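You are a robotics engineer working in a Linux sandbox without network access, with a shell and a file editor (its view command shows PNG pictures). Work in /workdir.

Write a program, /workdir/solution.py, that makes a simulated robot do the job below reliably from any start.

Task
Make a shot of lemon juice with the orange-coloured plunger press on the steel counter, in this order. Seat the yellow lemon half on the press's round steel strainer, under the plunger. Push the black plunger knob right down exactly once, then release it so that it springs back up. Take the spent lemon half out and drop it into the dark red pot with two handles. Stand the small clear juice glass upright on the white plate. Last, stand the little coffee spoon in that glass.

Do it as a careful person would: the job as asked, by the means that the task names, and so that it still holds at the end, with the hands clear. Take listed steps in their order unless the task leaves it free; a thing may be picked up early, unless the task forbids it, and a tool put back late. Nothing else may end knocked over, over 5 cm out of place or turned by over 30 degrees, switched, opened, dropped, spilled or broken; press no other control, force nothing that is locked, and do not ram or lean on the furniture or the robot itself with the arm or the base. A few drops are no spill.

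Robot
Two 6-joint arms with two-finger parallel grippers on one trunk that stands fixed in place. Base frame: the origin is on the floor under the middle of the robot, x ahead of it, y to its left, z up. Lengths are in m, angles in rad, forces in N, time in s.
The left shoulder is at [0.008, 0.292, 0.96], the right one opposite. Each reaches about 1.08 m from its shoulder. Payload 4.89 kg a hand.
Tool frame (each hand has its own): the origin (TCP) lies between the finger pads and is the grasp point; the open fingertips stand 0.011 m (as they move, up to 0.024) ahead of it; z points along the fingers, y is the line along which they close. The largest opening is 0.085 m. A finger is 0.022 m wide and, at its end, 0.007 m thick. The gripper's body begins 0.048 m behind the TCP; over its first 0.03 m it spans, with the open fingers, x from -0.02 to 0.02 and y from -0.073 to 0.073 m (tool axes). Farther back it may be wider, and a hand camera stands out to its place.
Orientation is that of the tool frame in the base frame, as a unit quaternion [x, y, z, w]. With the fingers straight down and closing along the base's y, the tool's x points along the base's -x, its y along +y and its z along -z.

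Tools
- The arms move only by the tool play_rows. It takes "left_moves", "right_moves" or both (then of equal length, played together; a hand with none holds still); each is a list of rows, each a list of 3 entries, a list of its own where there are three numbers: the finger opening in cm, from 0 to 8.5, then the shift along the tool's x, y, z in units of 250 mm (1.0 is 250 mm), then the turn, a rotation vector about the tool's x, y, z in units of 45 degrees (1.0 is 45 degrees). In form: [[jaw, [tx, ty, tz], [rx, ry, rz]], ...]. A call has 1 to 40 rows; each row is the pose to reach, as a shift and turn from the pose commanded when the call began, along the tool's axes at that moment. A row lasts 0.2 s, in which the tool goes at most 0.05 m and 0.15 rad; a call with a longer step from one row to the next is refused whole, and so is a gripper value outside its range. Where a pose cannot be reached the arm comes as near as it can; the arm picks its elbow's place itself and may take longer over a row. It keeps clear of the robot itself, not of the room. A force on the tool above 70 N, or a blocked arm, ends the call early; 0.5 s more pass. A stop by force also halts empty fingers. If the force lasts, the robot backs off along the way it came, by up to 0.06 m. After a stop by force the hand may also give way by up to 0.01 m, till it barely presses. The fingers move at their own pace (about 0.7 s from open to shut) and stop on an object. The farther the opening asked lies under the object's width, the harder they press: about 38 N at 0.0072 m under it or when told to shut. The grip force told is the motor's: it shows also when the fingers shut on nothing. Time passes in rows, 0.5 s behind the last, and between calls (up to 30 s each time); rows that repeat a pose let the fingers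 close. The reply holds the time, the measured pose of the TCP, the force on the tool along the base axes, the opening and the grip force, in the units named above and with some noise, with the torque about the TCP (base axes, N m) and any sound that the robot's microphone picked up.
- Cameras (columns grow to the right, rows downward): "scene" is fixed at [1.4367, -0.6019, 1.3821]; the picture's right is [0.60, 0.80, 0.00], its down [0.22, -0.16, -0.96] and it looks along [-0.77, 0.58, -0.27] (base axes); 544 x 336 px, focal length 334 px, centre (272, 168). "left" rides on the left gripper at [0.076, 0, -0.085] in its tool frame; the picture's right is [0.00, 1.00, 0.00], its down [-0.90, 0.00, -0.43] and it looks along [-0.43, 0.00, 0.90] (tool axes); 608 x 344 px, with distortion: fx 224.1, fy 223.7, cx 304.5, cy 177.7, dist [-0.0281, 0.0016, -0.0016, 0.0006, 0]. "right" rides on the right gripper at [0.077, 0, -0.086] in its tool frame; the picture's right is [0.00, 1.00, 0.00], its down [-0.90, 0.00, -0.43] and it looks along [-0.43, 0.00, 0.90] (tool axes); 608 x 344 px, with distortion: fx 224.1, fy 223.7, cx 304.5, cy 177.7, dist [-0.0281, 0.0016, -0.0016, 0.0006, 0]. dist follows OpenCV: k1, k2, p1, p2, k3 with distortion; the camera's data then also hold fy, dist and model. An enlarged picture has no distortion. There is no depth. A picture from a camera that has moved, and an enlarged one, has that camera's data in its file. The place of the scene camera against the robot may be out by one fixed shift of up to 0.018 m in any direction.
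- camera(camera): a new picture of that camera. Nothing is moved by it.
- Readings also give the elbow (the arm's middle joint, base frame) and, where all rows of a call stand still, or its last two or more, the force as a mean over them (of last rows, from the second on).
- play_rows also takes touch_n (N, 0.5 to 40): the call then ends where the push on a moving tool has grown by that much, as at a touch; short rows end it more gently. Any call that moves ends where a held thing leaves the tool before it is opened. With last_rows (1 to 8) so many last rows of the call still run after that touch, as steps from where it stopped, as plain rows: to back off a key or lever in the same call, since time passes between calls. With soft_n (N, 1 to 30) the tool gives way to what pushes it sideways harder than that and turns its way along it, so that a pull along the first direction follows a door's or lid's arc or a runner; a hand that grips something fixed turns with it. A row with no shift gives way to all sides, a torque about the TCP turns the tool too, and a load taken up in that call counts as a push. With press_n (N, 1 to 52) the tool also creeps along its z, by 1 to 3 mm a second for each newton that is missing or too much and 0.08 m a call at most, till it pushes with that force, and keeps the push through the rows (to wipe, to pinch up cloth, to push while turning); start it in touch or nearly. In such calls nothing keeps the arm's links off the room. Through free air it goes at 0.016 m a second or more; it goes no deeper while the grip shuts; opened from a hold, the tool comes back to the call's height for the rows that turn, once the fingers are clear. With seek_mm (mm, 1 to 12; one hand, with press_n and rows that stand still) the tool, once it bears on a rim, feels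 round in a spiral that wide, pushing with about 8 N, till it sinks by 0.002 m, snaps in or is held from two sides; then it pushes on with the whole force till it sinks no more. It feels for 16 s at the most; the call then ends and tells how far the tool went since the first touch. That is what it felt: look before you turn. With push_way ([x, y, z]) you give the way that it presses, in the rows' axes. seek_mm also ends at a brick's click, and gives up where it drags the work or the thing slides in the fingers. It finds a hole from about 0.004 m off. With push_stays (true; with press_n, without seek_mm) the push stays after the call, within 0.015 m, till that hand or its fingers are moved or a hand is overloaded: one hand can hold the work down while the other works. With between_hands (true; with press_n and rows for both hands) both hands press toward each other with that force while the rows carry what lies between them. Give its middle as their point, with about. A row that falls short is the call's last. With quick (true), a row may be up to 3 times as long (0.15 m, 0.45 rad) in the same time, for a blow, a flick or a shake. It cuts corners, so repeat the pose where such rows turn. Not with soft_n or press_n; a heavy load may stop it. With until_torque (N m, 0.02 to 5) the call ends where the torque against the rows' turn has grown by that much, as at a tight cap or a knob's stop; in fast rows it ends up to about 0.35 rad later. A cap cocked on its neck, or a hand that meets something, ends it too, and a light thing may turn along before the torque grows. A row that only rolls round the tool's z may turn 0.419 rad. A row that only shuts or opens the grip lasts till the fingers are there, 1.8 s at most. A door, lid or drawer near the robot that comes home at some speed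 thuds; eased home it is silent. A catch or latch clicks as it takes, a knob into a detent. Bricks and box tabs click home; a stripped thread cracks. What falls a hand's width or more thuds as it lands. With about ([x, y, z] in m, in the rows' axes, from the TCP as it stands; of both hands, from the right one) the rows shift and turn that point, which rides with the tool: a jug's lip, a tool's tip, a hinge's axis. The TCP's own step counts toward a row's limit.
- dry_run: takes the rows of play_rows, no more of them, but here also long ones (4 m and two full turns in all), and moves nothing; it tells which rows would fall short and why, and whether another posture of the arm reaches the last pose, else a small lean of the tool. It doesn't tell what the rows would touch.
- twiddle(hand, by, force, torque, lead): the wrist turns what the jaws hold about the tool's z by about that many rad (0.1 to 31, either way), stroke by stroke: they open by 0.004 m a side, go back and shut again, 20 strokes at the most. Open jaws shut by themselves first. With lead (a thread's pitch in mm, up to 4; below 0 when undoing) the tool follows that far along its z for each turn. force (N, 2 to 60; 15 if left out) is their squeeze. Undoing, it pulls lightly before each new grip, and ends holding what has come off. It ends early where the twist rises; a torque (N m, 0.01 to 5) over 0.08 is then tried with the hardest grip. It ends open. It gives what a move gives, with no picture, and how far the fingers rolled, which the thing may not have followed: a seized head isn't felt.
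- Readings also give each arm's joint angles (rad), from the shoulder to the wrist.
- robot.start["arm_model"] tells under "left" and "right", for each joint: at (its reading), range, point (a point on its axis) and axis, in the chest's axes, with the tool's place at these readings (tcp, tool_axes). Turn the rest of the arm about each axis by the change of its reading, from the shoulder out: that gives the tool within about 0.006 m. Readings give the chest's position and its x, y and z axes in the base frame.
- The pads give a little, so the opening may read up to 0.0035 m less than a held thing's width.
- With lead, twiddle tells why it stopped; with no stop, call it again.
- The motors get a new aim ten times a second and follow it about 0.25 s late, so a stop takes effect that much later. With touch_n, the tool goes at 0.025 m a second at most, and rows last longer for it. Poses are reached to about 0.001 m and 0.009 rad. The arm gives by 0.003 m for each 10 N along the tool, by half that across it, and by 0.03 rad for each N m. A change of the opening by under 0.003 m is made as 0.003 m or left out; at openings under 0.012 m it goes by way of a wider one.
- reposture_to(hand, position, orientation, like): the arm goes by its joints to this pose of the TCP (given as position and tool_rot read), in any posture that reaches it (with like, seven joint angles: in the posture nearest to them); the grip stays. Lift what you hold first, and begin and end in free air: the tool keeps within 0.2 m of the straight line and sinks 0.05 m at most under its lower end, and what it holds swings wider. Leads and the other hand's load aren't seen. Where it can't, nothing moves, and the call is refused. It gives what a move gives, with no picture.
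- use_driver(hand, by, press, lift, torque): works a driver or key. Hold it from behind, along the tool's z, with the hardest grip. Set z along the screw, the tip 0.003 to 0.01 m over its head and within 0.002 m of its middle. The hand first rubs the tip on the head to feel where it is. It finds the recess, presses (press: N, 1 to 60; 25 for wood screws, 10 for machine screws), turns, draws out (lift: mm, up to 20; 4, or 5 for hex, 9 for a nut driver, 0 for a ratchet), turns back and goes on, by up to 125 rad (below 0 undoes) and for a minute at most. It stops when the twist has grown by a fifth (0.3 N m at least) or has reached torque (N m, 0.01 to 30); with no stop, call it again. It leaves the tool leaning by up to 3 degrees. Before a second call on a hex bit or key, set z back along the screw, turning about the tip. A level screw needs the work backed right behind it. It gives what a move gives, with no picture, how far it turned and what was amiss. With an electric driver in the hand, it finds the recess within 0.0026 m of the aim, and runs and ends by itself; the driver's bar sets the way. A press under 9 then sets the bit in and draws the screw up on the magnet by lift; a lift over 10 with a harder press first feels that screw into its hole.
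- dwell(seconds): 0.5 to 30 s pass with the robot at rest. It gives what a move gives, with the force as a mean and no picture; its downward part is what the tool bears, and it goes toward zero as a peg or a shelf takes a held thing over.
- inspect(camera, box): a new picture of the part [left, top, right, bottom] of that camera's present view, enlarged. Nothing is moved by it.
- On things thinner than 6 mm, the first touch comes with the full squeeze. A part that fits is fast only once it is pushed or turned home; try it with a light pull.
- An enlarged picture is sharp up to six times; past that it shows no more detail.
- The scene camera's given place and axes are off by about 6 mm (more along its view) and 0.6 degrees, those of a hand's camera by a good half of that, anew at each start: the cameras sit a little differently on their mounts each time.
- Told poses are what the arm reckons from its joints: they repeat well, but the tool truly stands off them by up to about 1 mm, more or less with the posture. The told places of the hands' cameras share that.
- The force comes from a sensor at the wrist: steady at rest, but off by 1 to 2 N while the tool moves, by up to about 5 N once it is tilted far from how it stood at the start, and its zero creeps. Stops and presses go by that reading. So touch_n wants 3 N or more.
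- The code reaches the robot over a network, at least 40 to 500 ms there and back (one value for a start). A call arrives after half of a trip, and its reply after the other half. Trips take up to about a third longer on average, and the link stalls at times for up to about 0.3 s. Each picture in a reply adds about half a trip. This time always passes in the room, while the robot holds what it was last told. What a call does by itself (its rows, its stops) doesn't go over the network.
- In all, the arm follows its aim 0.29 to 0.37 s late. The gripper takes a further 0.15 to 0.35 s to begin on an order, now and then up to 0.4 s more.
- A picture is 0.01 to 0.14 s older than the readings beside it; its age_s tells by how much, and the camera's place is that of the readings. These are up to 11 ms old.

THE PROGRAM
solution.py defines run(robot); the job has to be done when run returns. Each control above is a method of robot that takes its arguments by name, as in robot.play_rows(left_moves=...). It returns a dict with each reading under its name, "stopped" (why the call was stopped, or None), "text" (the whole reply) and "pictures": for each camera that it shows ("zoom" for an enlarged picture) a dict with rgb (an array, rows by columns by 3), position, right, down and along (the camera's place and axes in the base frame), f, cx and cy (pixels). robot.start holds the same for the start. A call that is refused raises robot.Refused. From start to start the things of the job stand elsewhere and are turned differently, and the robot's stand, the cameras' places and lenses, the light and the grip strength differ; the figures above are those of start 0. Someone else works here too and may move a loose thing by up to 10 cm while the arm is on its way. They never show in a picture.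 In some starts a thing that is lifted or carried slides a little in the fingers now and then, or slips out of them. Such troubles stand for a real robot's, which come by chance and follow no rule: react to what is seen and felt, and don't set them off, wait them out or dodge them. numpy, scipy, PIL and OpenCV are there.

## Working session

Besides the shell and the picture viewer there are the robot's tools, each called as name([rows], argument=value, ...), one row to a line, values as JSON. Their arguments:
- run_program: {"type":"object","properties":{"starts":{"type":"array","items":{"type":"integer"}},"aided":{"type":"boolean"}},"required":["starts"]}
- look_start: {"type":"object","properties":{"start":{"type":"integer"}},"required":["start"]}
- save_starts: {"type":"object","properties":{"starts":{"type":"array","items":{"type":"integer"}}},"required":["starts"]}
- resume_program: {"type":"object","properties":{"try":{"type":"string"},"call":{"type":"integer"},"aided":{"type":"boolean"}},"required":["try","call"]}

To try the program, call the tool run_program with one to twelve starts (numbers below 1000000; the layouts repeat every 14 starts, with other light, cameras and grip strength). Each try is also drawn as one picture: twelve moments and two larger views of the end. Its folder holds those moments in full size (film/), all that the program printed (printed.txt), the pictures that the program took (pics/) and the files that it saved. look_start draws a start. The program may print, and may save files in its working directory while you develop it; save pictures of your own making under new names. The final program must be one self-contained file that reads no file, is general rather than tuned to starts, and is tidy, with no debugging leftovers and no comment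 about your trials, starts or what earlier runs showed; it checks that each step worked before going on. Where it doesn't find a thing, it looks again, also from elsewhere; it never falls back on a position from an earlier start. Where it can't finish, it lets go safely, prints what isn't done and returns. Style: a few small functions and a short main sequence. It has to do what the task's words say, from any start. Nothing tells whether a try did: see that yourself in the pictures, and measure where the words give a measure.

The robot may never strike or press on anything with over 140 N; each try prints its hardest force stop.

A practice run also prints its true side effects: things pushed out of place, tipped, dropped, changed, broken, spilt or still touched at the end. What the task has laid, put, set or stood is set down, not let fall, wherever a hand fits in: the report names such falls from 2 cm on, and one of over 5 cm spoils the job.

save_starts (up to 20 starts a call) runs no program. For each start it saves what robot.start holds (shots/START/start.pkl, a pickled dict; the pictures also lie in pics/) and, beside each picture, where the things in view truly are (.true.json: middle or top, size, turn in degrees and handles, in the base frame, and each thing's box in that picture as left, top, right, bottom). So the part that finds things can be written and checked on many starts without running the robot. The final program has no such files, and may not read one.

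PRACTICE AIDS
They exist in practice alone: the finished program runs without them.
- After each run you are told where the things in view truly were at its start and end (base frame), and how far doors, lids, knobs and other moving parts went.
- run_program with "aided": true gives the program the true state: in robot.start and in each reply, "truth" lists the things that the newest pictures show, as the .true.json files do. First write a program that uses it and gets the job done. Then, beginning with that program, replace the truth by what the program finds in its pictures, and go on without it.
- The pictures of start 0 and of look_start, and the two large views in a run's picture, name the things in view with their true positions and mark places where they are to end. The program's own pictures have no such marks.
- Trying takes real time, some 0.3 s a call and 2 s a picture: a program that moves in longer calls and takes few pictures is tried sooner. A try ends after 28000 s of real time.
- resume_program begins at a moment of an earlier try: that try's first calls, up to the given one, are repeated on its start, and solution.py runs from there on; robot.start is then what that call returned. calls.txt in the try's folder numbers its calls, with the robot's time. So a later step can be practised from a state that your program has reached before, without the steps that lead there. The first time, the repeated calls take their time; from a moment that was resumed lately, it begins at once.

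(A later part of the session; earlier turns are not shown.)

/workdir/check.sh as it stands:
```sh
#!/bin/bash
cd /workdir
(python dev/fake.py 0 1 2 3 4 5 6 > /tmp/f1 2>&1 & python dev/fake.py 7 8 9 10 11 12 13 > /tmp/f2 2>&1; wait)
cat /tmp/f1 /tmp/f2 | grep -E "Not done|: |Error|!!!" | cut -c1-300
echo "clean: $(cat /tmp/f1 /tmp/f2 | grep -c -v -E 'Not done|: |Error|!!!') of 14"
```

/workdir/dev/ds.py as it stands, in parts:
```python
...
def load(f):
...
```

```bash
cd /workdir && cat dev/p3_steps.py
```

```text
# ---------------------------------------------------------------- both arms and what they know

class Cell:
    def __init__(self, robot):
        self.robot, self.places, self.pushed = robot, {}, False
        self.arms = Arm(robot, 'right'), Arm(robot, 'left')

    def other(self, arm):
        return self.arms[arm is self.arms[0]]

    def best(self, way, choices, outline, flips=(False,), but=None, dislike=lambda *choice: 0):
        """The arm, posture and choice whose way, a list of poses, has the least risk and strain."""
        places = {name: place for name, place in self.places.items() if name != but}
        plans = []
        for arm, flipped, choice in product([arm for arm in self.arms if arm.holds()] or self.arms, flips, choices):
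            poses = way(*choice)
            angles = [arm.inverse(pose, flipped) for pose in poses]
            if all(q is not None for q in angles):
                _, _, bend, _, turn, roll = np.abs(angles).T
                cost = np.mean(0.3 * (turn - np.pi / 2) ** 2 + 0.3 / bend + 0.01 * roll) + 0.2 * flipped
                cost += risk(arm, flipped, poses[:1] + route(poses, 0.04, 0.3), places, outline) + dislike(*choice)
                plans.append((cost, arm, flipped, choice))
        cost, *plan = min(plans, key=lambda plan: plan[0], default=[np.inf])
        if cost == np.inf:
            raise Trouble('there is no clear way to reach it')
        return plan

    def travel(self, arm, pose):
        """Go through free air by the joints, drawing the arm in if the direct way is not clear."""
        goal = arm.inverse(pose, arm.flipped)
        if goal is None:
            raise Trouble('a pose is out of reach')
        ways = [arm.swing(*stations, goal) for stations in (
            [], [drawn_in(goal)], [drawn_in(arm.q)], [drawn_in(arm.q), drawn_in(goal)])]
        costs = [0.01 * len(way) + risk(arm, arm.flipped, way[1:-1] or way, self.places, hand_outline(arm.jaw)) for way in ways]
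        if min(costs) == np.inf:
            raise Trouble('the way is not clear')
        arm.play(ways[np.argmin(costs)])
        arm.go(pose)

    def park(self, arm, flipped=False):
        """Stand in front of the counter with the camera on it."""
        arm.prepare(OPEN)
        if not arm.is_parked():
            self.travel(arm, arm.rest(arm.flipped))
        if arm.flipped != flipped:
            arm.flip()

    def bring(self, arm, flipped, pose, jaw=OPEN):
        self.park(self.other(arm))
        if arm.flipped != flipped:
            self.park(arm, flipped)
        arm.prepare(jaw)
        self.travel(arm, pose)
        arm.calibrate()

    def watcher(self, spot):
        """The arm on the spot's side, parked."""
        arm = self.arms[int(spot[1] > 0.05)]
        self.park(arm)
        return arm

    def view(self, spot, elevation, away):
        """Point a camera at the spot from close by; returns that arm."""
        def way(azimuth, camera):
            R = aim(azimuth, elevation - camera * 15 * DEG, camera)
            return [(spot[:3] - away * aim(azimuth, elevation)[:, 2] - R @ EYE, R)]

        choices = list(product((0, -20 * DEG, 20 * DEG), (-1, 1)))
        arm, flipped, choice = self.best(way, choices, WHOLE_HAND, dislike=lambda _, camera: camera < 0)
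        self.bring(arm, flipped, way(*choice)[0])
        return arm

    def sees(self, name, views, reach=0.13):
        """Look for a thing in each view, an arm and a spot, and note the best match; from afar only a clear change counts."""
        finds = [(*FINDERS[name](arm.picture(spot, reach), spot[:3], reach, self.places), arm) for arm, spot in views]
        score, place, arm = max(finds, key=lambda find: find[0])
        sight, change = place[:3] - arm.p, (place - self.places.get(name, 0))[:3]
        if score > 1 and not (arm.is_parked() and np.linalg.norm(np.cross(sight, change)) < 0.015 * np.linalg.norm(sight)
                              and abs(change[2]) < 0.05):
            self.places[name] = place
        return score > 1

    def look(self, name, arm, needed=True):
        """Find a thing anew with this arm's camera or else the other's; tells how far it is from its last place."""
        before = self.places[name]
        if not any(self.sees(name, [(eyes, before)]) for eyes in (arm, self.other(arm))) and needed:
            raise Trouble(f'the {name} is not where it was')
        return apart(self.places[name], before)

    def search(self, name):
        """Find a thing near its last place, else anywhere on the counter, else from closer by."""
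        known = [self.places[name]] if name in self.places else []
        middle = at(self.places.get('press', 0.9 * AHEAD) - 0.05 * AHEAD, COUNTER)
        spots = [middle + [0, y, 0] for y in (-0.55, -0.25, 0.05, 0.35)]
        if known and self.sees(name, ((self.watcher(spot), spot) for spot in known)):
            return
        if self.sees(name, ((self.watcher(spot), spot) for spot in spots), 0.2):
            return
        likely = [self.places[home] for thing, home in (('lemon', 'pot'), ('glass', 'press')) if thing == name]
        for spot, (elevation, away) in product(known + likely + spots[::-1], ((70 * DEG, 0.4), (35 * DEG, 0.3))):
            with suppress(Trouble):
                if self.sees(name, [(self.view(spot, elevation, away), spot)], 0.2):
                    return
        raise Trouble(f'the {name} cannot be found')

    def reach(self, name, way, choices, outline, **preferences):
        """Go to the first pose of the best way and look from there, until the thing lies as the way expects."""
        for _ in range(3):
            arm, flipped, choice = self.best(way, choices, outline, but=name, **preferences)
            self.bring(arm, flipped, way(*choice)[0])
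            if self.look(name, arm) < 0.015:
                return arm, choice
            self.look('plate', self.other(arm), needed=False)
        raise Trouble(f'the {name} does not stay in one place')

    def hover(self, arm, pose, name, eyes, step):
        """Carry what is held to a pose that depends on where a thing is, until a new look finds the thing unmoved."""
        for _ in range(3):
            arm.go(pose(), step=step)
            if self.look(name, eyes, needed=False) < 0.015:
                break
        arm.go(pose(), step=step)

    def let_go(self):
        """Take whatever is held back to where it was picked up, open the hands, back away and park."""
        for arm in self.arms:
            if arm.holds():
                arm.go(*arm.carried[::-1], step=0.02)
            if arm.p[0] > 0.52:
                arm.grip(OPEN)
                arm.back_away()
            self.park(arm)


# ---------------------------------------------------------------- handling the glass

def glass_path(start, end, press):
    """Places of the glass's foot: it passes under the funnel from the front, between the bolts, and over the plate's rim."""
    high, sliding = PLATE_RIM + 0.025, at(press, BASE_TOP + 0.002)

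    def exit_from(place):
        if apart(place, press) < 0.06:
            return [at(place, sliding[2]), sliding - 0.055 * AHEAD, at(press - 0.115 * AHEAD, high)]
        between = heading(bearing(place - press)) - AHEAD
        return [at(place, high), at(press + 0.14 * heading(bearing(between)), high)]

    if max(apart(start, press), apart(end, press)) < 0.06:
        return [start, at(start, sliding[2]), at(end, sliding[2]), end]
    return [start, *exit_from(start), *exit_from(end)[::-1], end]


def carry_glass(cell, goal, height):
    """Take the glass by its sides and stand it on the middle of the press's base or of the plate."""
    def way(azimuth, pitch, turn):
        feet = glass_path(cell.places['glass'], at(cell.places[goal], height), cell.places['press'])
        turns = [0] * (len(feet) - 2) + [turn] * 2
        poses = [(foot + 0.066 * UP - 0.008 * heading(azimuth + t), aim(azimuth + t, pitch)) for foot, t in zip(feet, turns)]
        return [moved(poses[0], -0.11 * heading(azimuth)), *poses, moved(poses[-1], 0.005 * UP - 0.08 * heading(azimuth + turn))]

    turns = (0,) if goal == 'press' else (0, -25 * DEG, 25 * DEG)
    choices = list(product(AZIMUTHS, (8 * DEG, 15 * DEG, 28 * DEG), turns))
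    arm, choice = cell.reach('glass', way, choices, WHOLE_HAND, flips=(True, False))
    ready, grasp, *_ = way(*choice)
    arm.go(moved(grasp, 0.5 * (ready[0] - grasp[0])))
    if not cell.sees('glass', [(arm, cell.places['glass'])], 0.008):
        raise Trouble('the glass has been moved')
    _, grasp, *path, _, _ = way(*choice)
    arm.creep(grasp, slack=0.006)
    arm.grip(0.04)
    if not arm.holds(0.052):
        raise Trouble('the glass is not in the fingers')
    width = arm.width

    def risen(pose):
        """The tapered glass spreads the fingers if it slides down in them; the hand rises by as much."""
        return moved(pose, (arm.width - width > 0.0008) * (arm.width - width) / (2 * GLASS_TAPER) * UP)

    arm.creep(*path[:3])
    for pose in route(path[2:], 0.08, 1):
        arm.go(risen(pose), step=0.012)
    if goal == 'plate':
        cell.hover(arm, lambda: risen(way(*choice)[-3]), 'plate', cell.other(arm), 0.01)
    stand, away = way(*choice)[-2:]
    if not arm.go(moved(stand, -0.008 * UP), step=0.002, touch_n=4) or arm.p[2] > risen(stand)[0][2] + 0.013:
        raise Trouble(f'the glass does not come to stand on the {goal}')
    arm.grip(OPEN)
    cell.places['glass'] = at(cell.places[goal], height)
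    arm.go(away, step=0.015)
    cell.look('glass', arm)


# ---------------------------------------------------------------- handling the lemon

def lemon_poses(place, azimuth):
    """Poses before, over and at a lemon; the fingertips' low corners pinch it at its cut edge."""
    on_strainer = place[2] > GRATE - 0.01
    pitch, beyond, above = (31 * DEG, 0.0035, 0.002) if on_strainer else (37 * DEG, 0.002, 0.001)
    R, ahead = aim(azimuth, pitch), heading(azimuth)
    pinch = place + beyond * ahead + above * UP - R @ [-0.011, 0, tip_reach(2 * LEMON_R)], R
    if on_strainer:
        return [moved(pinch, 0.016 * UP - 0.115 * ahead), moved(pinch, 0.016 * UP - 0.004 * ahead), pinch]
    return [moved(pinch, 0.08 * UP - 0.04 * ahead), moved(pinch, 0.035 * UP), pinch]


def take_lemon(cell, ends):
    """Pick the lemon up so that the hand can go on to one of the ends; returns the arm and the end's azimuth."""
    def way(azimuth, last):
        before, over, pinch = lemon_poses(cell.places['lemon'], azimuth)
        end = ends(last)
        return [before, over, pinch, over, before, (at(before[0], max(before[0][2], end[0][0][2])), before[1]), *end]

    def under_fingers(azimuth, _):
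        tips = cell.places['lemon'] + grid((-0.012, 0.004, 2), (-0.046, 0.046, 2), (0, 0, 1)) @ Rot.from_rotvec(-azimuth * UP).as_matrix()
        return 100 * max(0, ground(tips, cell.places)[:, 2].max() - cell.places['lemon'][2] - 0.003)

    choices = [(first, last) for first, last in product(AZIMUTHS, AZIMUTHS) if abs(first - last) < 65 * DEG]
    arm, choice = cell.reach('lemon', way, choices, WITHOUT_FINGERS, dislike=under_fingers)
    before, over, pinch, _, _, raised, *_ = way(*choice)
    arm.jaw = 0.074
    arm.go(moved(over, 0.4 * (before[0] - over[0])), step=0.015)
    arm.creep(over)
    if arm.go(pinch, step=0.003, touch_n=3) and arm.p[2] > pinch[0][2] + 0.001:
        arm.shift(0.002 * UP)
        arm.grip(0.062)
        arm.go(pinch, step=0.002, touch_n=3)
    for jaw in (0.02, 0.02) if cell.pushed else (0.046, 0.042, 0.038):
        arm.grip(jaw)
        if arm.squeeze > 17:
            break
    if not arm.holds(0.025):
        raise Trouble('the lemon is not in the fingers')
    arm.go(over, step=0.006)
    arm.go(before, raised, step=0.02)
    return arm, choice[1]


# ---------------------------------------------------------------- handling the plunger and the spoon

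def bear_down(cell, arm, bottom):
    """Push the knob down, easing sideways with it, until the hand is at the bottom or bears as much as the wrist allows."""
    free = arm.force
    if not arm.shift(-0.04 * UP, step=0.003, touch_n=3):
        raise Trouble('the knob was not met')
    cell.pushed = True
    arm.shift(-0.058 * UP, step=0.008)
    for _ in range(20):
        if np.linalg.norm(arm.force) > 62.5 or arm.p[2] < bottom:
            break
        further = min(0.008, (66 - arm.force[2]) / 2500, 0.002 + 2 * (arm.p[2] - bottom))
        arm.shift(0.0003 * (arm.force - free) * [1, 1, 0] - further * UP, step=0.002)
    arm.read(cell.robot.dwell(seconds=1.5))


def take_spoon(cell):
    """Pinch the end of the handle from above, or else the bowl; returns the arm and, in its tool frame, the tip and direction."""
    def way(camera, tilt, part):
        along = heading(cell.places['spoon'][3])
        spot = ground(cell.places['spoon'][:3] + part * along, cell.places)
        shoulder = SHOULDER * [1, -np.sign(spot[1]), 1]
        outward, far = heading(bearing(spot - shoulder)), apart(spot, shoulder)
        lean, back = np.clip((far - 0.87) / 0.22, 0, 0.5), np.clip(far - 0.78, 0, 0.1)
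        R = Rot.from_rotvec(lean * np.cross(outward, UP)).as_matrix() @ aim(bearing(along), 90 * DEG - tilt, camera)
        pinch = spot - tip_reach(0.02) * R[:, 2] + 0.012 * np.hypot(*R[:2, 2]) * UP, R
        height = 0.12 if apart(spot, cell.places['glass']) < 0.13 else 0.06
        return [moved(pinch, height * UP - 0.025 * outward), moved(pinch, 0.04 * UP), pinch, moved(pinch, 0.14 * UP - back * outward)]

    choices = list(product((1, -1), np.arange(-30, 31, 15) * DEG, (SPOON_END + 0.013, 0)))
    arm, choice = cell.reach('spoon', way, choices, WITHOUT_FINGERS, dislike=lambda _, tilt, part: 6 * abs(tilt) + 5 * (part == 0))
    ready, over, pinch, raised = way(*choice)
    arm.grip(0.012 + 2 * np.interp(choice[2], *SPOON_SHAPE[:2]))
    arm.go(over, step=0.015)
    arm.creep(moved(pinch, 0.006 * UP), slack=0.01)
    arm.go(moved(pinch, -0.004 * UP), step=0.001, touch_n=3)
    arm.shift(0.001 * UP)
    arm.grip(0.0)
    if not arm.holds():
        raise Trouble('the spoon is not in the fingers')
    spoon, along = cell.places['spoon'][:3], heading(cell.places['spoon'][3])
    tip, along = arm.R.T @ (spoon + SPOON_TIP * along + 0.005 * UP - arm.p), arm.R.T @ along
    arm.go(over, ready, raised, step=0.015)
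    return arm, tip, along


def lay_spoon_in_the_clear(cell, tip, along):
    """Lay the held spoon across the counter in front of the press."""
    def way(side):
        R = aim(side * 90 * DEG, np.arccos(along[2]), np.sign(along[0]))
        lying = at(cell.places['press'], COUNTER) + [-0.17, 0.06 * side, 0] - R @ tip, R
        return [moved(lying, 0.12 * UP), lying]

    arm, flipped, (side,) = cell.best(way, [(1,), (-1,)], WITHOUT_FINGERS)
    above, lying = way(side)
    cell.bring(arm, flipped, above)
    arm.go(lying, step=0.004, touch_n=3)
    arm.grip(0.04)
    arm.go(above, step=0.02)


# ---------------------------------------------------------------- the steps

def find_the_press(cell):
    for arm in cell.arms:
        cell.park(arm)
        arm.calibrate()
    for name in ('press', 'plate', 'pot'):
        cell.search(name)
    close = cell.view(cell.places['press'], 45 * DEG, 0.3)
    cell.look('press', close)
    press = cell.places['press']
    cell.sees('glass', [(close, press)])
    cell.park(close)
    for arm in cell.arms:
        score, seen = find_press(arm.picture(press), press, 0.04, cell.places)
        if score > 1:
            arm.align(seen, press)


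def put_the_glass_under_the_spout(cell):
    cell.search('glass')
    if apart(cell.places['glass'], cell.places['press']) > 0.014:
        carry_glass(cell, 'press', BASE_TOP)
    if apart(cell.places['glass'], cell.places['press']) > 0.014:
        raise Trouble('the glass stands beside the spout')


def lemon_is_seated(cell):
    return np.linalg.norm(cell.places['lemon'] - at(cell.places['press'], GRATE)) < 0.011


def seat_the_lemon(cell):
    def ends(azimuth):
        return lemon_poses(at(cell.places['press'], GRATE), azimuth)

    cell.search('lemon')
    if lemon_is_seated(cell):
        return
    arm, azimuth = take_lemon(cell, ends)
    before, over, seat = ends(azimuth)
    arm.go(before, moved(over, 0.4 * (before[0] - over[0])), step=0.025)
    arm.creep(over)
    arm.go(seat, step=0.0015, touch_n=3)
    arm.grip(0.074)
    cell.places['lemon'] = at(cell.places['press'], GRATE)
    arm.go(moved(over, 0.15 * (before[0] - over[0])), before, step=0.015)
    cell.look('lemon', arm)
    if not lemon_is_seated(cell):
        raise Trouble('the lemon does not lie on the middle of the strainer')


def push_the_plunger_once(cell):
    def way(azimuth):
        R = aim(azimuth, 15 * DEG, -1)
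        over = at(cell.places['press'], KNOB_TOP + 0.025) - R @ [0.011, 0, tip_reach(0)], R
        return [moved(over, -0.1 * heading(azimuth)), over, moved(over, -0.13 * UP)]

    if cell.pushed:
        return
    put_the_glass_under_the_spout(cell)
    seat_the_lemon(cell)
    arm, flipped, choice = cell.best(way, [(azimuth,) for azimuth in AZIMUTHS], WITHOUT_FINGERS)
    ready, over, _ = way(*choice)
    cell.bring(arm, flipped, ready, 0.0)
    arm.go(over)
    try:
        if max(cell.look(name, cell.other(arm)) for name in ('lemon', 'glass')) > 0.015:
            raise Trouble('the lemon or the glass has been moved')
        bear_down(cell, arm, over[0][2] - 0.025 - STROKE)
    finally:
        arm.shift(0.6 * (over[0][2] - arm.p[2]) * UP, step=0.01)
        arm.go(over, ready, step=0.015)


def see_the_juice_and_the_plunger_up(cell):
    """The lemon shows again only if the plunger's cup has risen off it."""
    cell.search('glass')
    if not any(has_juice(arm.picture(cell.places['glass']), cell.places['glass']) for arm in cell.arms):
        raise Trouble('there is no juice in the glass')
    cell.search('lemon')


def drop_the_lemon_into_the_pot(cell):
    def ends(azimuth):
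        inside = at(cell.places['pot'], COUNTER + 0.062) + 0.03 * heading(azimuth), aim(azimuth, 65 * DEG)
        return [moved(inside, 0.125 * UP - 0.01 * heading(azimuth)), inside]

    cell.search('lemon')
    if apart(cell.places['lemon'], cell.places['pot']) > POT_R:
        arm, azimuth = take_lemon(cell, ends)
        cell.hover(arm, lambda: ends(azimuth)[0], 'pot', arm, 0.025)
        above, inside = ends(azimuth)
        arm.creep(inside, slack=0.05)
        arm.grip(0.074)
        cell.places['lemon'] = cell.places['pot']
        arm.go(above, step=0.025)
        cell.look('lemon', arm)
        cell.look('pot', arm)
    if apart(cell.places['lemon'], cell.places['pot']) > POT_R:
        raise Trouble('the lemon is not in the pot')
    del cell.places['lemon']


def stand_the_glass_on_the_plate(cell):
    cell.search('glass')
    if apart(cell.places['glass'], cell.places['plate']) > 0.035:
        carry_glass(cell, 'plate', PLATE_FLOOR)
    if apart(cell.places['glass'], cell.places['plate']) > 0.035:
        raise Trouble('the glass does not stand on the plate')


def spoon_is_in(cell):
    glass = cell.places['glass']
    return np.mean([handle_shows(arm.picture(glass), glass) for arm in cell.arms]) > 0.45


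def stand_the_spoon_in_the_glass(cell):
    def way(azimuth):
        R = aim(azimuth, np.arcsin(along[2]) + 17 * DEG, -np.sign(along[0]))
        stand = cell.places['glass'] + GLASS_FLOOR * UP - 0.008 * heading(azimuth) - R @ tip, R
        over = moved(stand, 0.135 * UP + 0.006 * heading(azimuth))
        return [over, moved(over, -0.04 * UP), stand, moved(stand, 0.04 * UP - 0.08 * heading(azimuth))]

    stand_the_glass_on_the_plate(cell)
    if 'spoon' in cell.places and spoon_is_in(cell):
        return
    cell.search('spoon')
    arm, tip, along = take_spoon(cell)
    try:
        _, flipped, (azimuth,) = cell.best(way, [(azimuth,) for azimuth in AZIMUTHS if tip @ along > 0.09], WITHOUT_FINGERS)
    except Trouble:
        lay_spoon_in_the_clear(cell, tip, along)
        raise Trouble('the spoon has to be taken another way') from None
    cell.bring(arm, flipped, way(azimuth)[0])
    cell.hover(arm, lambda: way(azimuth)[0], 'glass', cell.other(arm), 0.02)
    _, mouth, stand, away = way(azimuth)
    arm.go(mouth, step=0.015)
    arm.go(moved(stand, -0.003 * UP), step=0.003, touch_n=3)
    if arm.p[2] > stand[0][2] + 0.015:
        raise Trouble('the spoon does not go into the glass')
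    arm.grip(0.025)
    arm.go(away, step=0.015)
    cell.park(arm)
    if not spoon_is_in(cell):
        raise Trouble('the spoon does not stand in the glass')


def attempt(cell, step):
    """Try a step a few times, each time from the parking places and with a new look at what stands in the way."""
    for _ in range(7):
        try:
            cell.let_go()
            if step is not find_the_press:
                cell.search('plate')
                cell.search('pot')
            step(cell)
            for arm in cell.arms:
                cell.park(arm)
            return True
        except (Trouble, cell.robot.Refused) as trouble:
            print(f"{step.__name__.replace('_', ' ')}: {trouble}")
    return False


def run(robot):
    cell = Cell(robot)
    steps = [find_the_press, put_the_glass_under_the_spout, seat_the_lemon, push_the_plunger_once, see_the_juice_and_the_plunger_up,
             drop_the_lemon_into_the_pot, stand_the_glass_on_the_plate, stand_the_spoon_in_the_glass]
    while steps and attempt(cell, steps[0]):
        steps.pop(0)
    for step in steps:
        print('Not done:', step.__name__.replace('_', ' '))
    with suppress(Trouble, robot.Refused):
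        cell.let_go()
```

```bash
cd /workdir && cat dev/p4_dev.py && cat dev/exp_lemon3.py && cat dev/fake_spoon.py
```

```text
# ---------------------------------------------------------------- development wrapper: logs against the truth
import pickle
NAMES = {'press': 'citrus press strainer', 'pot': 'enamel pot', 'plate': 'serving platter', 'lemon': 'lemon half',
         'glass': 'small glass', 'spoon': 'coffee spoon'}
TRUTH, LAST, COUNT, HYBRID, DUMP = {}, {}, [0], False, True
_rows, _zoom, _best, _attempt, _calibrate, _align = Arm.rows, Arm.zoom, Cell.best, attempt, Arm.calibrate, Arm.align


def log(*words):
    print(*words, file=open('log.txt', 'a') if DUMP else None)


def true_place(name):
    t = TRUTH.get(NAMES[name])
    if t is None:
        return None
    if name == 'spoon':
        return np.r_[at(t['centre'], t['foot_top_z'][0]) + 0.04 * heading(t['yaw'] * DEG), t['yaw'] * DEG]
    return at(t['top'], BASE_TOP) if name == 'press' else at(t['centre'], t['foot_top_z'][0])


def dump(label, **more):
    COUNT[0] += 1
    if DUMP:
        arm = LAST['arm']
        pickle.dump(dict(pic=LAST['data'], truth=dict(TRUTH), seen=LAST['seen'], p=arm.p, R=arm.R, width=arm.width, side=arm.side, label=label,
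                         mount=(arm.eye_turn @ (EYE + arm.eye_shift), EYE_AXES @ arm.eye_turn.T), **more), open(f'{COUNT[0]:03d}_{label}.pkl', 'wb'))


def rows(arm, poses, **options):
    reply = _rows(arm, poses, **options)
    log(f"  t={reply['t']:.1f} {arm.side[0]} p={arm.p.round(4)} err={((arm.p - poses[-1][0]) * 1000).round(1)} F={arm.force.round(1)} w={arm.width} g={arm.squeeze}",
          options or '', (reply['stopped'] or '')[:90], [l for l in reply['text'].split('\n') if 'heard' in l or 'out of reach' in l] or '')
    return reply


def zoom(arm, box):
    reply = arm.robot.inspect(camera=arm.side, box=np.ravel(box).astype(int).tolist())
    for t in ([] if TRUTH else arm.robot.start.get('truth', [])) + reply.get('truth', []):
        TRUTH[t['name']] = t
    LAST.update(arm=arm, data=reply['pictures']['zoom'], seen=[t['name'] for t in reply.get('truth', [])])
    return reply['pictures']['zoom']


def logged(name, find):
    def finder(picture, spot, reach, places):
        score, place = find(picture, spot, reach, places)
        dump(name, spot=spot, reach=reach, places=dict(places), result=(score, place))
        true, note = true_place(name), ''
        if true is not None:
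            there = NAMES[name] in LAST['seen'] and np.abs(true[:2] - spot[:2]).max() < reach
            error = np.linalg.norm((place - true)[:3])
            if name == 'spoon' and np.cos(place[3] - true[3]) < 0.97:
                error += 0.1
            limit = 0.006 + 0.025 * np.linalg.norm(picture.eye - true[:3])
            note = 'WRONG' if score > 1 and error > limit else 'MISSED' if there and score <= 1 else ''
            tilt = TRUTH[NAMES[name]].get('tilt')
            note = f"err={((place - true)[:3] * 1000).round(1) if error < 0.2 else ''} {'tilt %s' % tilt if tilt else ''} {note}"
        log(f'PIC {COUNT[0]} {name} {LAST["arm"].side[0]} rng={np.linalg.norm(picture.eye - place[:3]):.2f} score={score:.2f} at={place.round(3)}', note)
        if HYBRID and ('WRONG' in note or 'MISSED' in note):
            return (1.5, true) if there else (0, place)
        return score, place
    return finder


def checked(label, check):
    def checker(picture, glass):
        result = check(picture, glass)
        dump(label, spot=glass, result=result)
        log(f'PIC {COUNT[0]} {label} {LAST["arm"].side[0]}', result)
        return result
    return checker


def best(cell, way, choices, outline, flips=(False,), but=None, **more):
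    arm, flipped, choice = _best(cell, way, choices, outline, flips, but, **more)
    places, poses = {name: place for name, place in cell.places.items() if name != but}, way(*choice)
    poses = poses[:1] + route(poses, 0.04, 0.3)
    log('plan', arm.side, flipped, np.round(np.array(choice) / DEG).astype(int), 'gaps',
          distance(np.vstack([p + outline @ R.T for p, R in poses]), places).min().round(3),
          (distance(np.vstack([arm.forward(arm.inverse(pose, flipped))[2] for pose in poses]), places).min() - 0.055).round(3))
    return arm, flipped, choice


def calibrate(arm):
    if arm.width > OPEN - 0.001:
        _calibrate(arm)
        dump('fingers')
        log(f'PIC {COUNT[0]} fingers {arm.side[0]} trust={arm.eye_trust:.2f}', (1000 * EYE_AXES @ arm.eye_shift).round(1))


def align(arm, seen, known):
    _align(arm, seen, known)
    log('align', arm.side, (Rot.from_matrix(arm.eye_turn).as_rotvec() / DEG).round(2))


def attempt(cell, step):
    log('==', step.__name__)
    return _attempt(cell, step)


Arm.rows, Arm.zoom, Cell.best, Arm.calibrate, Arm.align = rows, zoom, best, calibrate, align
FINDERS = {name: logged(name, find) for name, find in FINDERS.items()}
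find_press, has_juice, handle_shows = FINDERS['press'], checked('juice', has_juice), checked('stood', handle_shows)


def run(robot):
    cell = Cell(robot); arm = cell.arms[0]; arm.jaw = 0.0; cell.pushed = True
    arm.read(robot.dwell(seconds=1.5)); print('low', arm.p, arm.force)
    arm.shift(0.06 * UP, step=0.01); arm.go((at(arm.p, 1.337), arm.R), (at(arm.p - 0.1 * heading(bearing(arm.R[:, 2])), 1.337), arm.R), step=0.015)
    cell.places.update(press=np.array([0.93, -0.11, BASE_TOP]), pot=np.array([0.894, 0.209, COUNTER]), plate=np.array([0.844, -0.388, COUNTER]),
                       glass=np.array([0.934, -0.108, BASE_TOP]), lemon=np.array([0.932, -0.11, GRATE]))
    cell.park(arm)
    cell.arms[1].calibrate()
    see_the_juice_and_the_plunger_up(cell)
    try:
        drop_the_lemon_into_the_pot(cell)
    except Trouble as t:
        print(t)
    print(''.join(l[:110] + '\n' for l in open('log.txt') if 'juice' in l or 'lemon' in l or 'g=2' in l or 'w=0.074' in l))
"""Plans for a spoon that lies near the glass."""
import sys; sys.path.insert(0,'/workdir/dev')
from fake import *
rng=np.random.default_rng(int(sys.argv[1])); bad=0; N=int(sys.argv[2])
for k in range(N):
    i=int(rng.integers(14)); info={}
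    def jit(th):
        pl=np.array(th['serving platter']['centre']); pr=np.array(th['citrus press strainer']['top'])
        th['small glass'].update(centre=[pl[0],pl[1],0.939],foot_top_z=[0.889,0.989])
        while True:
            c=pl[:2]+rng.uniform(-.15,.15,2); yaw=rng.uniform(-np.pi,np.pi); pts=c+np.linspace(-.06,.06,13)[:,None]*ns['heading'](yaw)[:2]
            if np.linalg.norm(pts-pl[:2],axis=1).min()>0.033 and np.linalg.norm(pts-pr[:2],axis=1).min()>0.09 and pts[:,0].min()>pr[0]-0.235 and pts[:,0].max()<pr[0]+0.15: break
        z=ns['ground'](np.r_[pts[10],0],{'plate':pl})[2]
        th['coffee spoon'].update(centre=[*c,z+.005],yaw=np.degrees(yaw),foot_top_z=[z,z+.01])
        e=pts[1]-pl[:2]; info.update(along=round(e@ns['heading'](yaw)[:2]*1000),across=round(e@ns['heading'](yaw+np.pi/2)[:2]*1000),press=round(np.linalg.norm(pts[1]-pr[:2])*1000),yaw=round(np.degrees(yaw)))
    f=Fake(i,jit); ns['TRUTH'].clear(); ns['TRUTH'].update(f.th); buf=io.StringIO()
    with contextlib.redirect_stdout(buf):
        cell=ns['Cell'](f)
        for n in ('press','plate','pot','glass'): cell.places[n]=ns['true_place'](n)
        try:
            for a in cell.arms: cell.park(a)
            res='ok' if ns['attempt'](cell,ns['stand_the_spoon_in_the_glass']) else 'FAILED'; bad+=res!='ok'
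        except ns['Trouble'] as t: res=str(t); bad+=1
    plans=[re.sub(r' +',' ',l[5:]) for l in buf.getvalue().split('\n') if l.startswith(('plan','!!!','stand'))][:5]
    if len(plans)!=2: print(i,info,res,plans)
print('failed',bad,'of',N)
```

```bash
cd /workdir && cat dev/fake.py && time ./check.sh
```

```text
"""Kinematic stand-in for the robot: checks plans offline with the true places."""
import sys, pickle, json, numpy as np, io, contextlib, time, os, re
from scipy.spatial.transform import Rotation as Rot
ns={}
exec(''.join(open(f'/workdir/dev/{f}.py').read() for f in ('p1_motion','p2_see','p3_steps','p4_dev')),ns)
ns['DUMP']=False
class Pic:
    def __init__(s,*a): s.eye=np.zeros(3)
def finder(name):
    def find(picture,spot,reach,places):
        t=ns['true_place'](name); return (2 if np.abs(t[:2]-spot[:2]).max()<reach else 0),t
    return find
ns.update(Picture=Pic,camera_shift=lambda p:(1,np.zeros(3)),FINDERS={n:finder(n) for n in ns['NAMES']},find_press=finder('press'),has_juice=lambda *a:True,handle_shows=lambda *a:float(ns['TRUTH']['coffee spoon'].get('tilt',0)>45))
class Fake:
    class Refused(Exception): pass
    def __init__(s,i,jit=None):
        s.start=pickle.load(open(f'/workdir/shots/{i}/start.pkl','rb'))
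        th={}
        for c in ['left','right','scene']:
            for t in json.load(open(f'/workdir/shots/{i}/pics/000_{c}.true.json'))['things']: th[t['name']]=t
        if jit: jit(th)
        s.th=th; s.start['truth']=list(th.values()); s.state=dict(s.start); s.k={a:ns['Arm'](s,a) for a in ('left','right')}; s.t=0; s.held=None; s.pics=0
    def put(s,side,p,R,q):
        a=s.k[side]; a.p,a.R,a.q=p,R,q; a.flipped=bool(q[4]<0)
        s.state.update({side+'_position':a.p,side+'_tool_rot':Rot.from_matrix(a.R).as_quat(),side+'_joint angles':np.insert(a.q,2,0),'t':s.t})
    def reposture_to(s,hand,position,orientation,like):
        s.t+=3.4; s.put(hand,np.array(position),Rot.from_quat(orientation).as_matrix(),np.delete(like,2)); return dict(s.state)
    def play_rows(s,left_moves=None,right_moves=None,**kw):
        side='left' if left_moves else 'right'; a=s.k[side]; p0,R0=a.p,a.R; stopped=None
        for j,t,r in (left_moves or right_moves):
            p=p0+R0@np.array(t)*.25; R=R0@Rot.from_rotvec(np.array(r)*np.pi/4).as_matrix()
            assert np.linalg.norm(p-a.p)<=0.05 and Rot.from_matrix(a.R.T@R).magnitude()<=0.15
            q=a.inverse((p,R),a.flipped)
            if q is None: print('!!!unreachable',p.round(3)); q=a.q
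            s.t+=max(.2,np.linalg.norm(p-a.p)/0.025*('touch_n' in kw)); s.put(side,p,R,q)
            if 'touch_n' in kw and j==0 and 1.29<p[2]<1.312: stopped='as much as was asked'; break
            if kw.get('touch_n')==4 and p[2]<0.955: stopped='as much as was asked'; break
        s.t+=.8
        if j<5 and s.held is None and s.state[side+'_gripper_width']>j/100+0.005:
            for n,w in (('small glass',0.059),('lemon half',0.052),('coffee spoon',0.011)):
                if np.linalg.norm(s.th[n]['centre']-a.p)<(0.075 if j==0 else 0.055) and j/100<w and s.held is None and (j==0)==(w<0.02) and j!=2.2: s.held=n,w,a.R.T@(s.th[n]['centre']-a.p),side; s.dir=a.R.T@ns['heading'](np.radians(s.th[n]['yaw']))
        if s.held and s.held[3]==side:
            n,w,d,_=s.held; c=a.p+a.R@d; t=s.th[n]; dz=c[2]-t['centre'][2]
            s.th[n]=dict(t,centre=c.round(4).tolist(),foot_top_z=[z+dz for z in t['foot_top_z']],tilt=np.degrees(np.arcsin(abs((a.R@s.dir)[2]))),yaw=np.degrees(ns['bearing'](a.R@s.dir)))
            if j/100>w: s.held=None
        mine=s.held and s.held[3]==side
        s.state.update({side+'_gripper_width':s.held[1] if mine else j/100,side+'_grasp_force':20 if mine else 0})
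        return dict(s.state,text='',stopped=stopped)
    def inspect(s,**k): s.pics+=1; return dict(pictures={'zoom':None},truth=list(s.th.values()))
    def dwell(s,**k): return dict(s.state)
os.makedirs('/tmp/fk',exist_ok=True); os.chdir('/tmp/fk')
def go(i,jit=None):
    f=Fake(i,jit); buf=io.StringIO(); t0=time.time(); ns['TRUTH'].clear()
    try:
        with contextlib.redirect_stdout(buf): ns['run'](f)
    except Exception as e:
        import traceback; traceback.print_exc()
    out=''
    for l in buf.getvalue().split('\n'):
        if l.startswith('=='): out+=' |'
        elif l and not l.startswith(('  t=','PIC','align')): out+=' '+re.sub(r' +',' ',l.replace('plan ','').replace('gaps ','').replace('right','R').replace('left','L').replace(' False','').replace(' True','f').replace('0.0','.0'))
    print(i,'cpu',round(time.time()-t0),'t',round(f.t),'pics',f.pics,out)
if __name__=='__main__':
    for i in map(int,sys.argv[1:]): go(i)
clean: 14 of 14
real	0m36.945s
user	1m11.362s
sys	0m0.248s
```

```bash
cd /workdir && (python dev/fake_spoon.py 1 40 > /tmp/s1 2>&1 & python dev/fake_spoon.py 2 40 > /tmp/s2 2>&1; wait); cut -c1-420 /tmp/s1 /tmp/s2
```

```text
6 {'along': -212, 'across': 58, 'press': 412, 'yaw': 162} ok ['right False [57 0 -5] gaps 0.036 0.046', 'right False [-57] gaps 0.037 0.082', ' the spoon in the glass: the spoon has to be taken another way', 'right False [57 0 -5] gaps 0.04 0.076', 'right False [-10] gaps 0.019 0.074']
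5 {'along': 0, 'across': -35, 'press': 205, 'yaw': -132} ok ['right False [57 0 0] gaps 0.019 0.132', 'right False [-57] gaps 0.04 0.077', ' the spoon in the glass: the spoon has to be taken another way', 'right False [57 0 -5] gaps 0.042 0.078', 'right False [0] gaps 0.019 0.084']
9 {'along': -39, 'across': 67, 'press': 277, 'yaw': -177} ok ['right False [ 57 -15 0] gaps 0.018 0.14', 'right False [-57] gaps 0.047 0.104', ' the spoon in the glass: the spoon has to be taken another way', 'left False [57 0 -5] gaps 0.019 0.078', 'left False [57] gaps 0.042 0.078']
7 {'along': -16, 'across': -71, 'press': 186, 'yaw': 121} ok ['right False [57 0 0] gaps 0.013 0.05', 'right False [-57] gaps 0.031 0.077', ' the spoon in the glass: the spoon has to be taken another way', 'right False [57 0 -5] gaps 0.042 0.078', 'right False [0] gaps 0.018 0.108']
13 {'along': 18, 'across': 66, 'press': 256, 'yaw': 110} ok ['left False [ 57 -30 -5] gaps 0.008 0.117', 'left False [57] gaps 0.039 0.093', ' the spoon in the glass: the spoon has to be taken another way', 'left False [57 0 -5] gaps 0.042 0.078', 'left False [-30] gaps 0.019 0.048']
3 {'along': 38, 'across': -83, 'press': 252, 'yaw': 32} ok ['right False [-57 0 0] gaps 0.012 0.046', 'right False [57] gaps 0.039 0.072', ' the spoon in the glass: the spoon has to be taken another way', 'right False [-57 0 -5] gaps 0.042 0.078', 'right False [-20] gaps 0.019 0.04']
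10 {'along': -47, 'across': -49, 'press': 156, 'yaw': -109} FAILED ['right False [ 57 -15 0] gaps 0.011 0.128', 'right False [-57] gaps 0.047 0.107', ' the spoon in the glass: the spoon has to be taken another way', 'left False [-57 0 -5] gaps 0.042 0.078', 'left False [-57] gaps 0.042 0.078']
4 {'along': 1, 'across': 94, 'press': 305, 'yaw': 71} ok ['left False [-57 -30 -5] gaps -0.001 0.085', 'left False [57] gaps 0.039 0.093', ' the spoon in the glass: the spoon has to be taken another way', 'left False [57 0 -5] gaps 0.042 0.078', 'left False [-30] gaps 0.019 0.048']
9 {'along': -24, 'across': -81, 'press': 196, 'yaw': -67} ok ['right False [-57 0 0] gaps 0.014 0.09', 'right False [-57] gaps 0.041 0.077', ' the spoon in the glass: the spoon has to be taken another way', 'left False [57 0 -5] gaps 0.019 0.078', 'left False [57] gaps 0.042 0.078']
12 {'along': -7, 'across': -158, 'press': 218, 'yaw': 105} ok ['right False [-57 0 0] gaps 0.005 0.028', 'right False [-57] gaps 0.039 0.073', ' the spoon in the glass: the spoon has to be taken another way', 'left False [-57 0 -5] gaps 0.044 0.08', 'left False [-10] gaps 0.019 0.05']
8 {'along': -103, 'across': -64, 'press': 174, 'yaw': 150} FAILED [' the spoon in the glass: there is no clear way to reach it', ' the spoon in the glass: there is no clear way to reach it', ' the spoon in the glass: there is no clear way to reach it', ' the spoon in the glass: there is no clear way to reach it', ' the spoon in the glass: there is no clear way to reach it']
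10 {'along': -7, 'across': -89, 'press': 201, 'yaw': -97} FAILED ['right False [57 0 0] gaps 0.032 0.122', 'right False [-57] gaps 0.041 0.077', ' the spoon in the glass: the spoon has to be taken another way', 'left False [-57 0 -5] gaps 0.042 0.078', 'left False [-57] gaps 0.042 0.078']
failed 3 of 40
4 {'along': -19, 'across': -34, 'press': 253, 'yaw': 168} ok ['right False [-57 0 0] gaps 0.01 0.118', 'right False [-57] gaps 0.041 0.077', ' the spoon in the glass: the spoon has to be taken another way', 'left False [-57 0 -5] gaps 0.042 0.078', 'left False [-10] gaps 0.019 0.05']
9 {'along': -5, 'across': 73, 'press': 270, 'yaw': -144} ok ['right False [57 0 0] gaps 0.029 0.066', 'right False [-57] gaps 0.041 0.077', ' the spoon in the glass: the spoon has to be taken another way', 'left False [57 0 -5] gaps 0.019 0.078', 'left False [57] gaps 0.042 0.078']
5 {'along': 21, 'across': -34, 'press': 208, 'yaw': 42} ok ['right False [-57 -30 -5] gaps 0.01 0.015', 'right False [-57] gaps 0.039 0.093', ' the spoon in the glass: the spoon has to be taken another way', 'right False [57 0 -5] gaps 0.042 0.078', 'right False [0] gaps 0.019 0.084']
0 {'along': -18, 'across': 47, 'press': 270, 'yaw': -162} ok ['right False [-57 0 0] gaps 0.015 0.124', 'right False [-57] gaps 0.041 0.077', ' the spoon in the glass: the spoon has to be taken another way', 'left False [-57 0 -5] gaps 0.042 0.078', 'left False [-50] gaps 0.019 0.048']
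9 {'along': -99, 'across': -67, 'press': 163, 'yaw': -157} FAILED [' the spoon in the glass: there is no clear way to reach it', ' the spoon in the glass: there is no clear way to reach it', ' the spoon in the glass: there is no clear way to reach it', ' the spoon in the glass: there is no clear way to reach it', ' the spoon in the glass: there is no clear way to reach it']
13 {'along': -183, 'across': -48, 'press': 119, 'yaw': -161} ok ['right False [57 0 0] gaps 0.003 0.083', 'right False [-57] gaps 0.031 0.103', ' the spoon in the glass: the spoon has to be taken another way', 'left False [-57 0 -5] gaps 0.042 0.078', 'left False [0] gaps 0.019 0.05']
12 {'along': -190, 'across': 44, 'press': 205, 'yaw': -149} ok ['right False [-57 0 -5] gaps 0.024 0.014', 'right False [-57] gaps 0.037 0.072', ' the spoon in the glass: the spoon has to be taken another way', 'left False [-57 0 -5] gaps 0.045 0.081', 'left False [-10] gaps 0.019 0.05']
1 {'along': -7, 'across': -108, 'press': 262, 'yaw': 77} FAILED [' the spoon in the glass: there is no clear way to reach it', ' the spoon in the glass: there is no clear way to reach it', ' the spoon in the glass: there is no clear way to reach it', ' the spoon in the glass: there is no clear way to reach it', ' the spoon in the glass: there is no clear way to reach it']
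1 {'along': -45, 'across': -72, 'press': 118, 'yaw': -149} ok ['right False [ 57 -15 0] gaps 0.011 0.134', 'right False [-57] gaps 0.047 0.104', ' the spoon in the glass: the spoon has to be taken another way', 'left False [-57 0 -5] gaps 0.042 0.078', 'left False [0] gaps 0.019 0.027']
6 {'along': -161, 'across': -130, 'press': 149, 'yaw': -175} ok ['right False [57 0 -5] gaps 0.014 0.054', 'right False [-57] gaps 0.038 0.077', ' the spoon in the glass: the spoon has to be taken another way', 'right False [57 0 -5] gaps 0.042 0.078', 'right False [-10] gaps 0.019 0.074']
9 {'along': -2, 'across': 44, 'press': 226, 'yaw': 141} ok ['right False [57 0 0] gaps 0.021 0.069', 'right False [-57] gaps 0.041 0.077', ' the spoon in the glass: the spoon has to be taken another way', 'left False [57 0 -5] gaps 0.019 0.078', 'left False [57] gaps 0.042 0.078']
3 {'along': -4, 'across': 52, 'press': 216, 'yaw': 84} ok ['right False [-57 0 0] gaps 0.02 0.038', 'right False [-57] gaps 0.041 0.077', ' the spoon in the glass: the spoon has to be taken another way', 'left False [-57 0 -5] gaps 0.042 0.078', 'left False [-10] gaps 0.019 0.039']
failed 2 of 40
```

```bash
cd /workdir && python - <<'E'
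import json
for i in range(14):
    th={}
    for c in ['left','right','scene']:
        for t in json.load(open(f'shots/{i}/pics/000_{c}.true.json'))['things']: th[t['name']]=t
    def p(n,k='centre'): return [round(x,2) for x in th[n][k][:2]] if n in th else None
    print(i,'press',p('citrus press strainer','top'),'plate',p('serving platter'),'pot',p('enamel pot'),'glass',p('small glass'),'lemon',p('lemon half'),'spoon',p('coffee spoon'))
E
```

```text
0 press [0.88, 0.04] plate [0.74, -0.17] pot [0.77, 0.43] glass [0.92, 0.05] lemon [0.74, -0.21] spoon [0.72, -0.41]
1 press [0.78, 0.04] plate [0.8, -0.16] pot [0.7, 0.43] glass [0.78, 0.04] lemon [0.76, -0.18] spoon [0.72, -0.46]
2 press [0.88, -0.06] plate [0.8, -0.27] pot [0.98, 0.32] glass [0.9, -0.03] lemon [0.76, -0.28] spoon [0.88, -0.48]
3 press [0.83, -0.01] plate [0.79, -0.21] pot [0.76, 0.3] glass [0.83, -0.01] lemon [0.81, -0.17] spoon [0.7, -0.48]
4 press [0.83, 0.19] plate [0.73, -0.08] pot [0.77, 0.51] glass [0.79, 0.18] lemon [0.71, -0.04] spoon [0.78, -0.3]
5 press [0.78, -0.06] plate [0.68, -0.25] pot [0.69, 0.3] glass [0.8, -0.03] lemon [0.65, -0.24] spoon [0.63, -0.5]
6 press [0.93, -0.11] plate [0.84, -0.39] pot [0.89, 0.21] glass [0.95, -0.08] lemon [0.88, -0.37] spoon [0.83, -0.58]
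7 press [0.88, -0.06] plate [0.75, -0.26] pot [0.8, 0.45] glass [0.88, -0.06] lemon [0.74, -0.22] spoon [0.84, -0.55]
8 press [0.98, 0.09] plate [0.86, -0.09] pot [0.9, 0.33] glass [0.93, 0.1] lemon [0.86, -0.05] spoon [0.85, -0.35]
9 press [0.83, 0.04] plate [0.9, -0.15] pot [0.74, 0.29] glass [0.83, 0.04] lemon [0.9, -0.18] spoon [0.79, -0.36]
10 press [0.93, -0.01] plate [0.98, -0.23] pot [0.87, 0.32] glass [0.93, -0.01] lemon [1.02, -0.22] spoon [0.89, -0.51]
11 press [0.78, 0.04] plate [0.66, -0.29] pot [0.74, 0.43] glass [0.8, 0.08] lemon [0.7, -0.29] spoon [0.58, -0.48]
12 press [0.93, 0.09] plate [0.83, -0.15] pot [0.96, 0.46] glass [0.89, 0.1] lemon [0.84, -0.11] spoon [0.95, -0.47]
13 press [0.93, 0.09] plate [0.84, -0.11] pot [0.96, 0.4] glass [0.9, 0.07] lemon [0.81, -0.12] spoon [0.9, -0.38]
```

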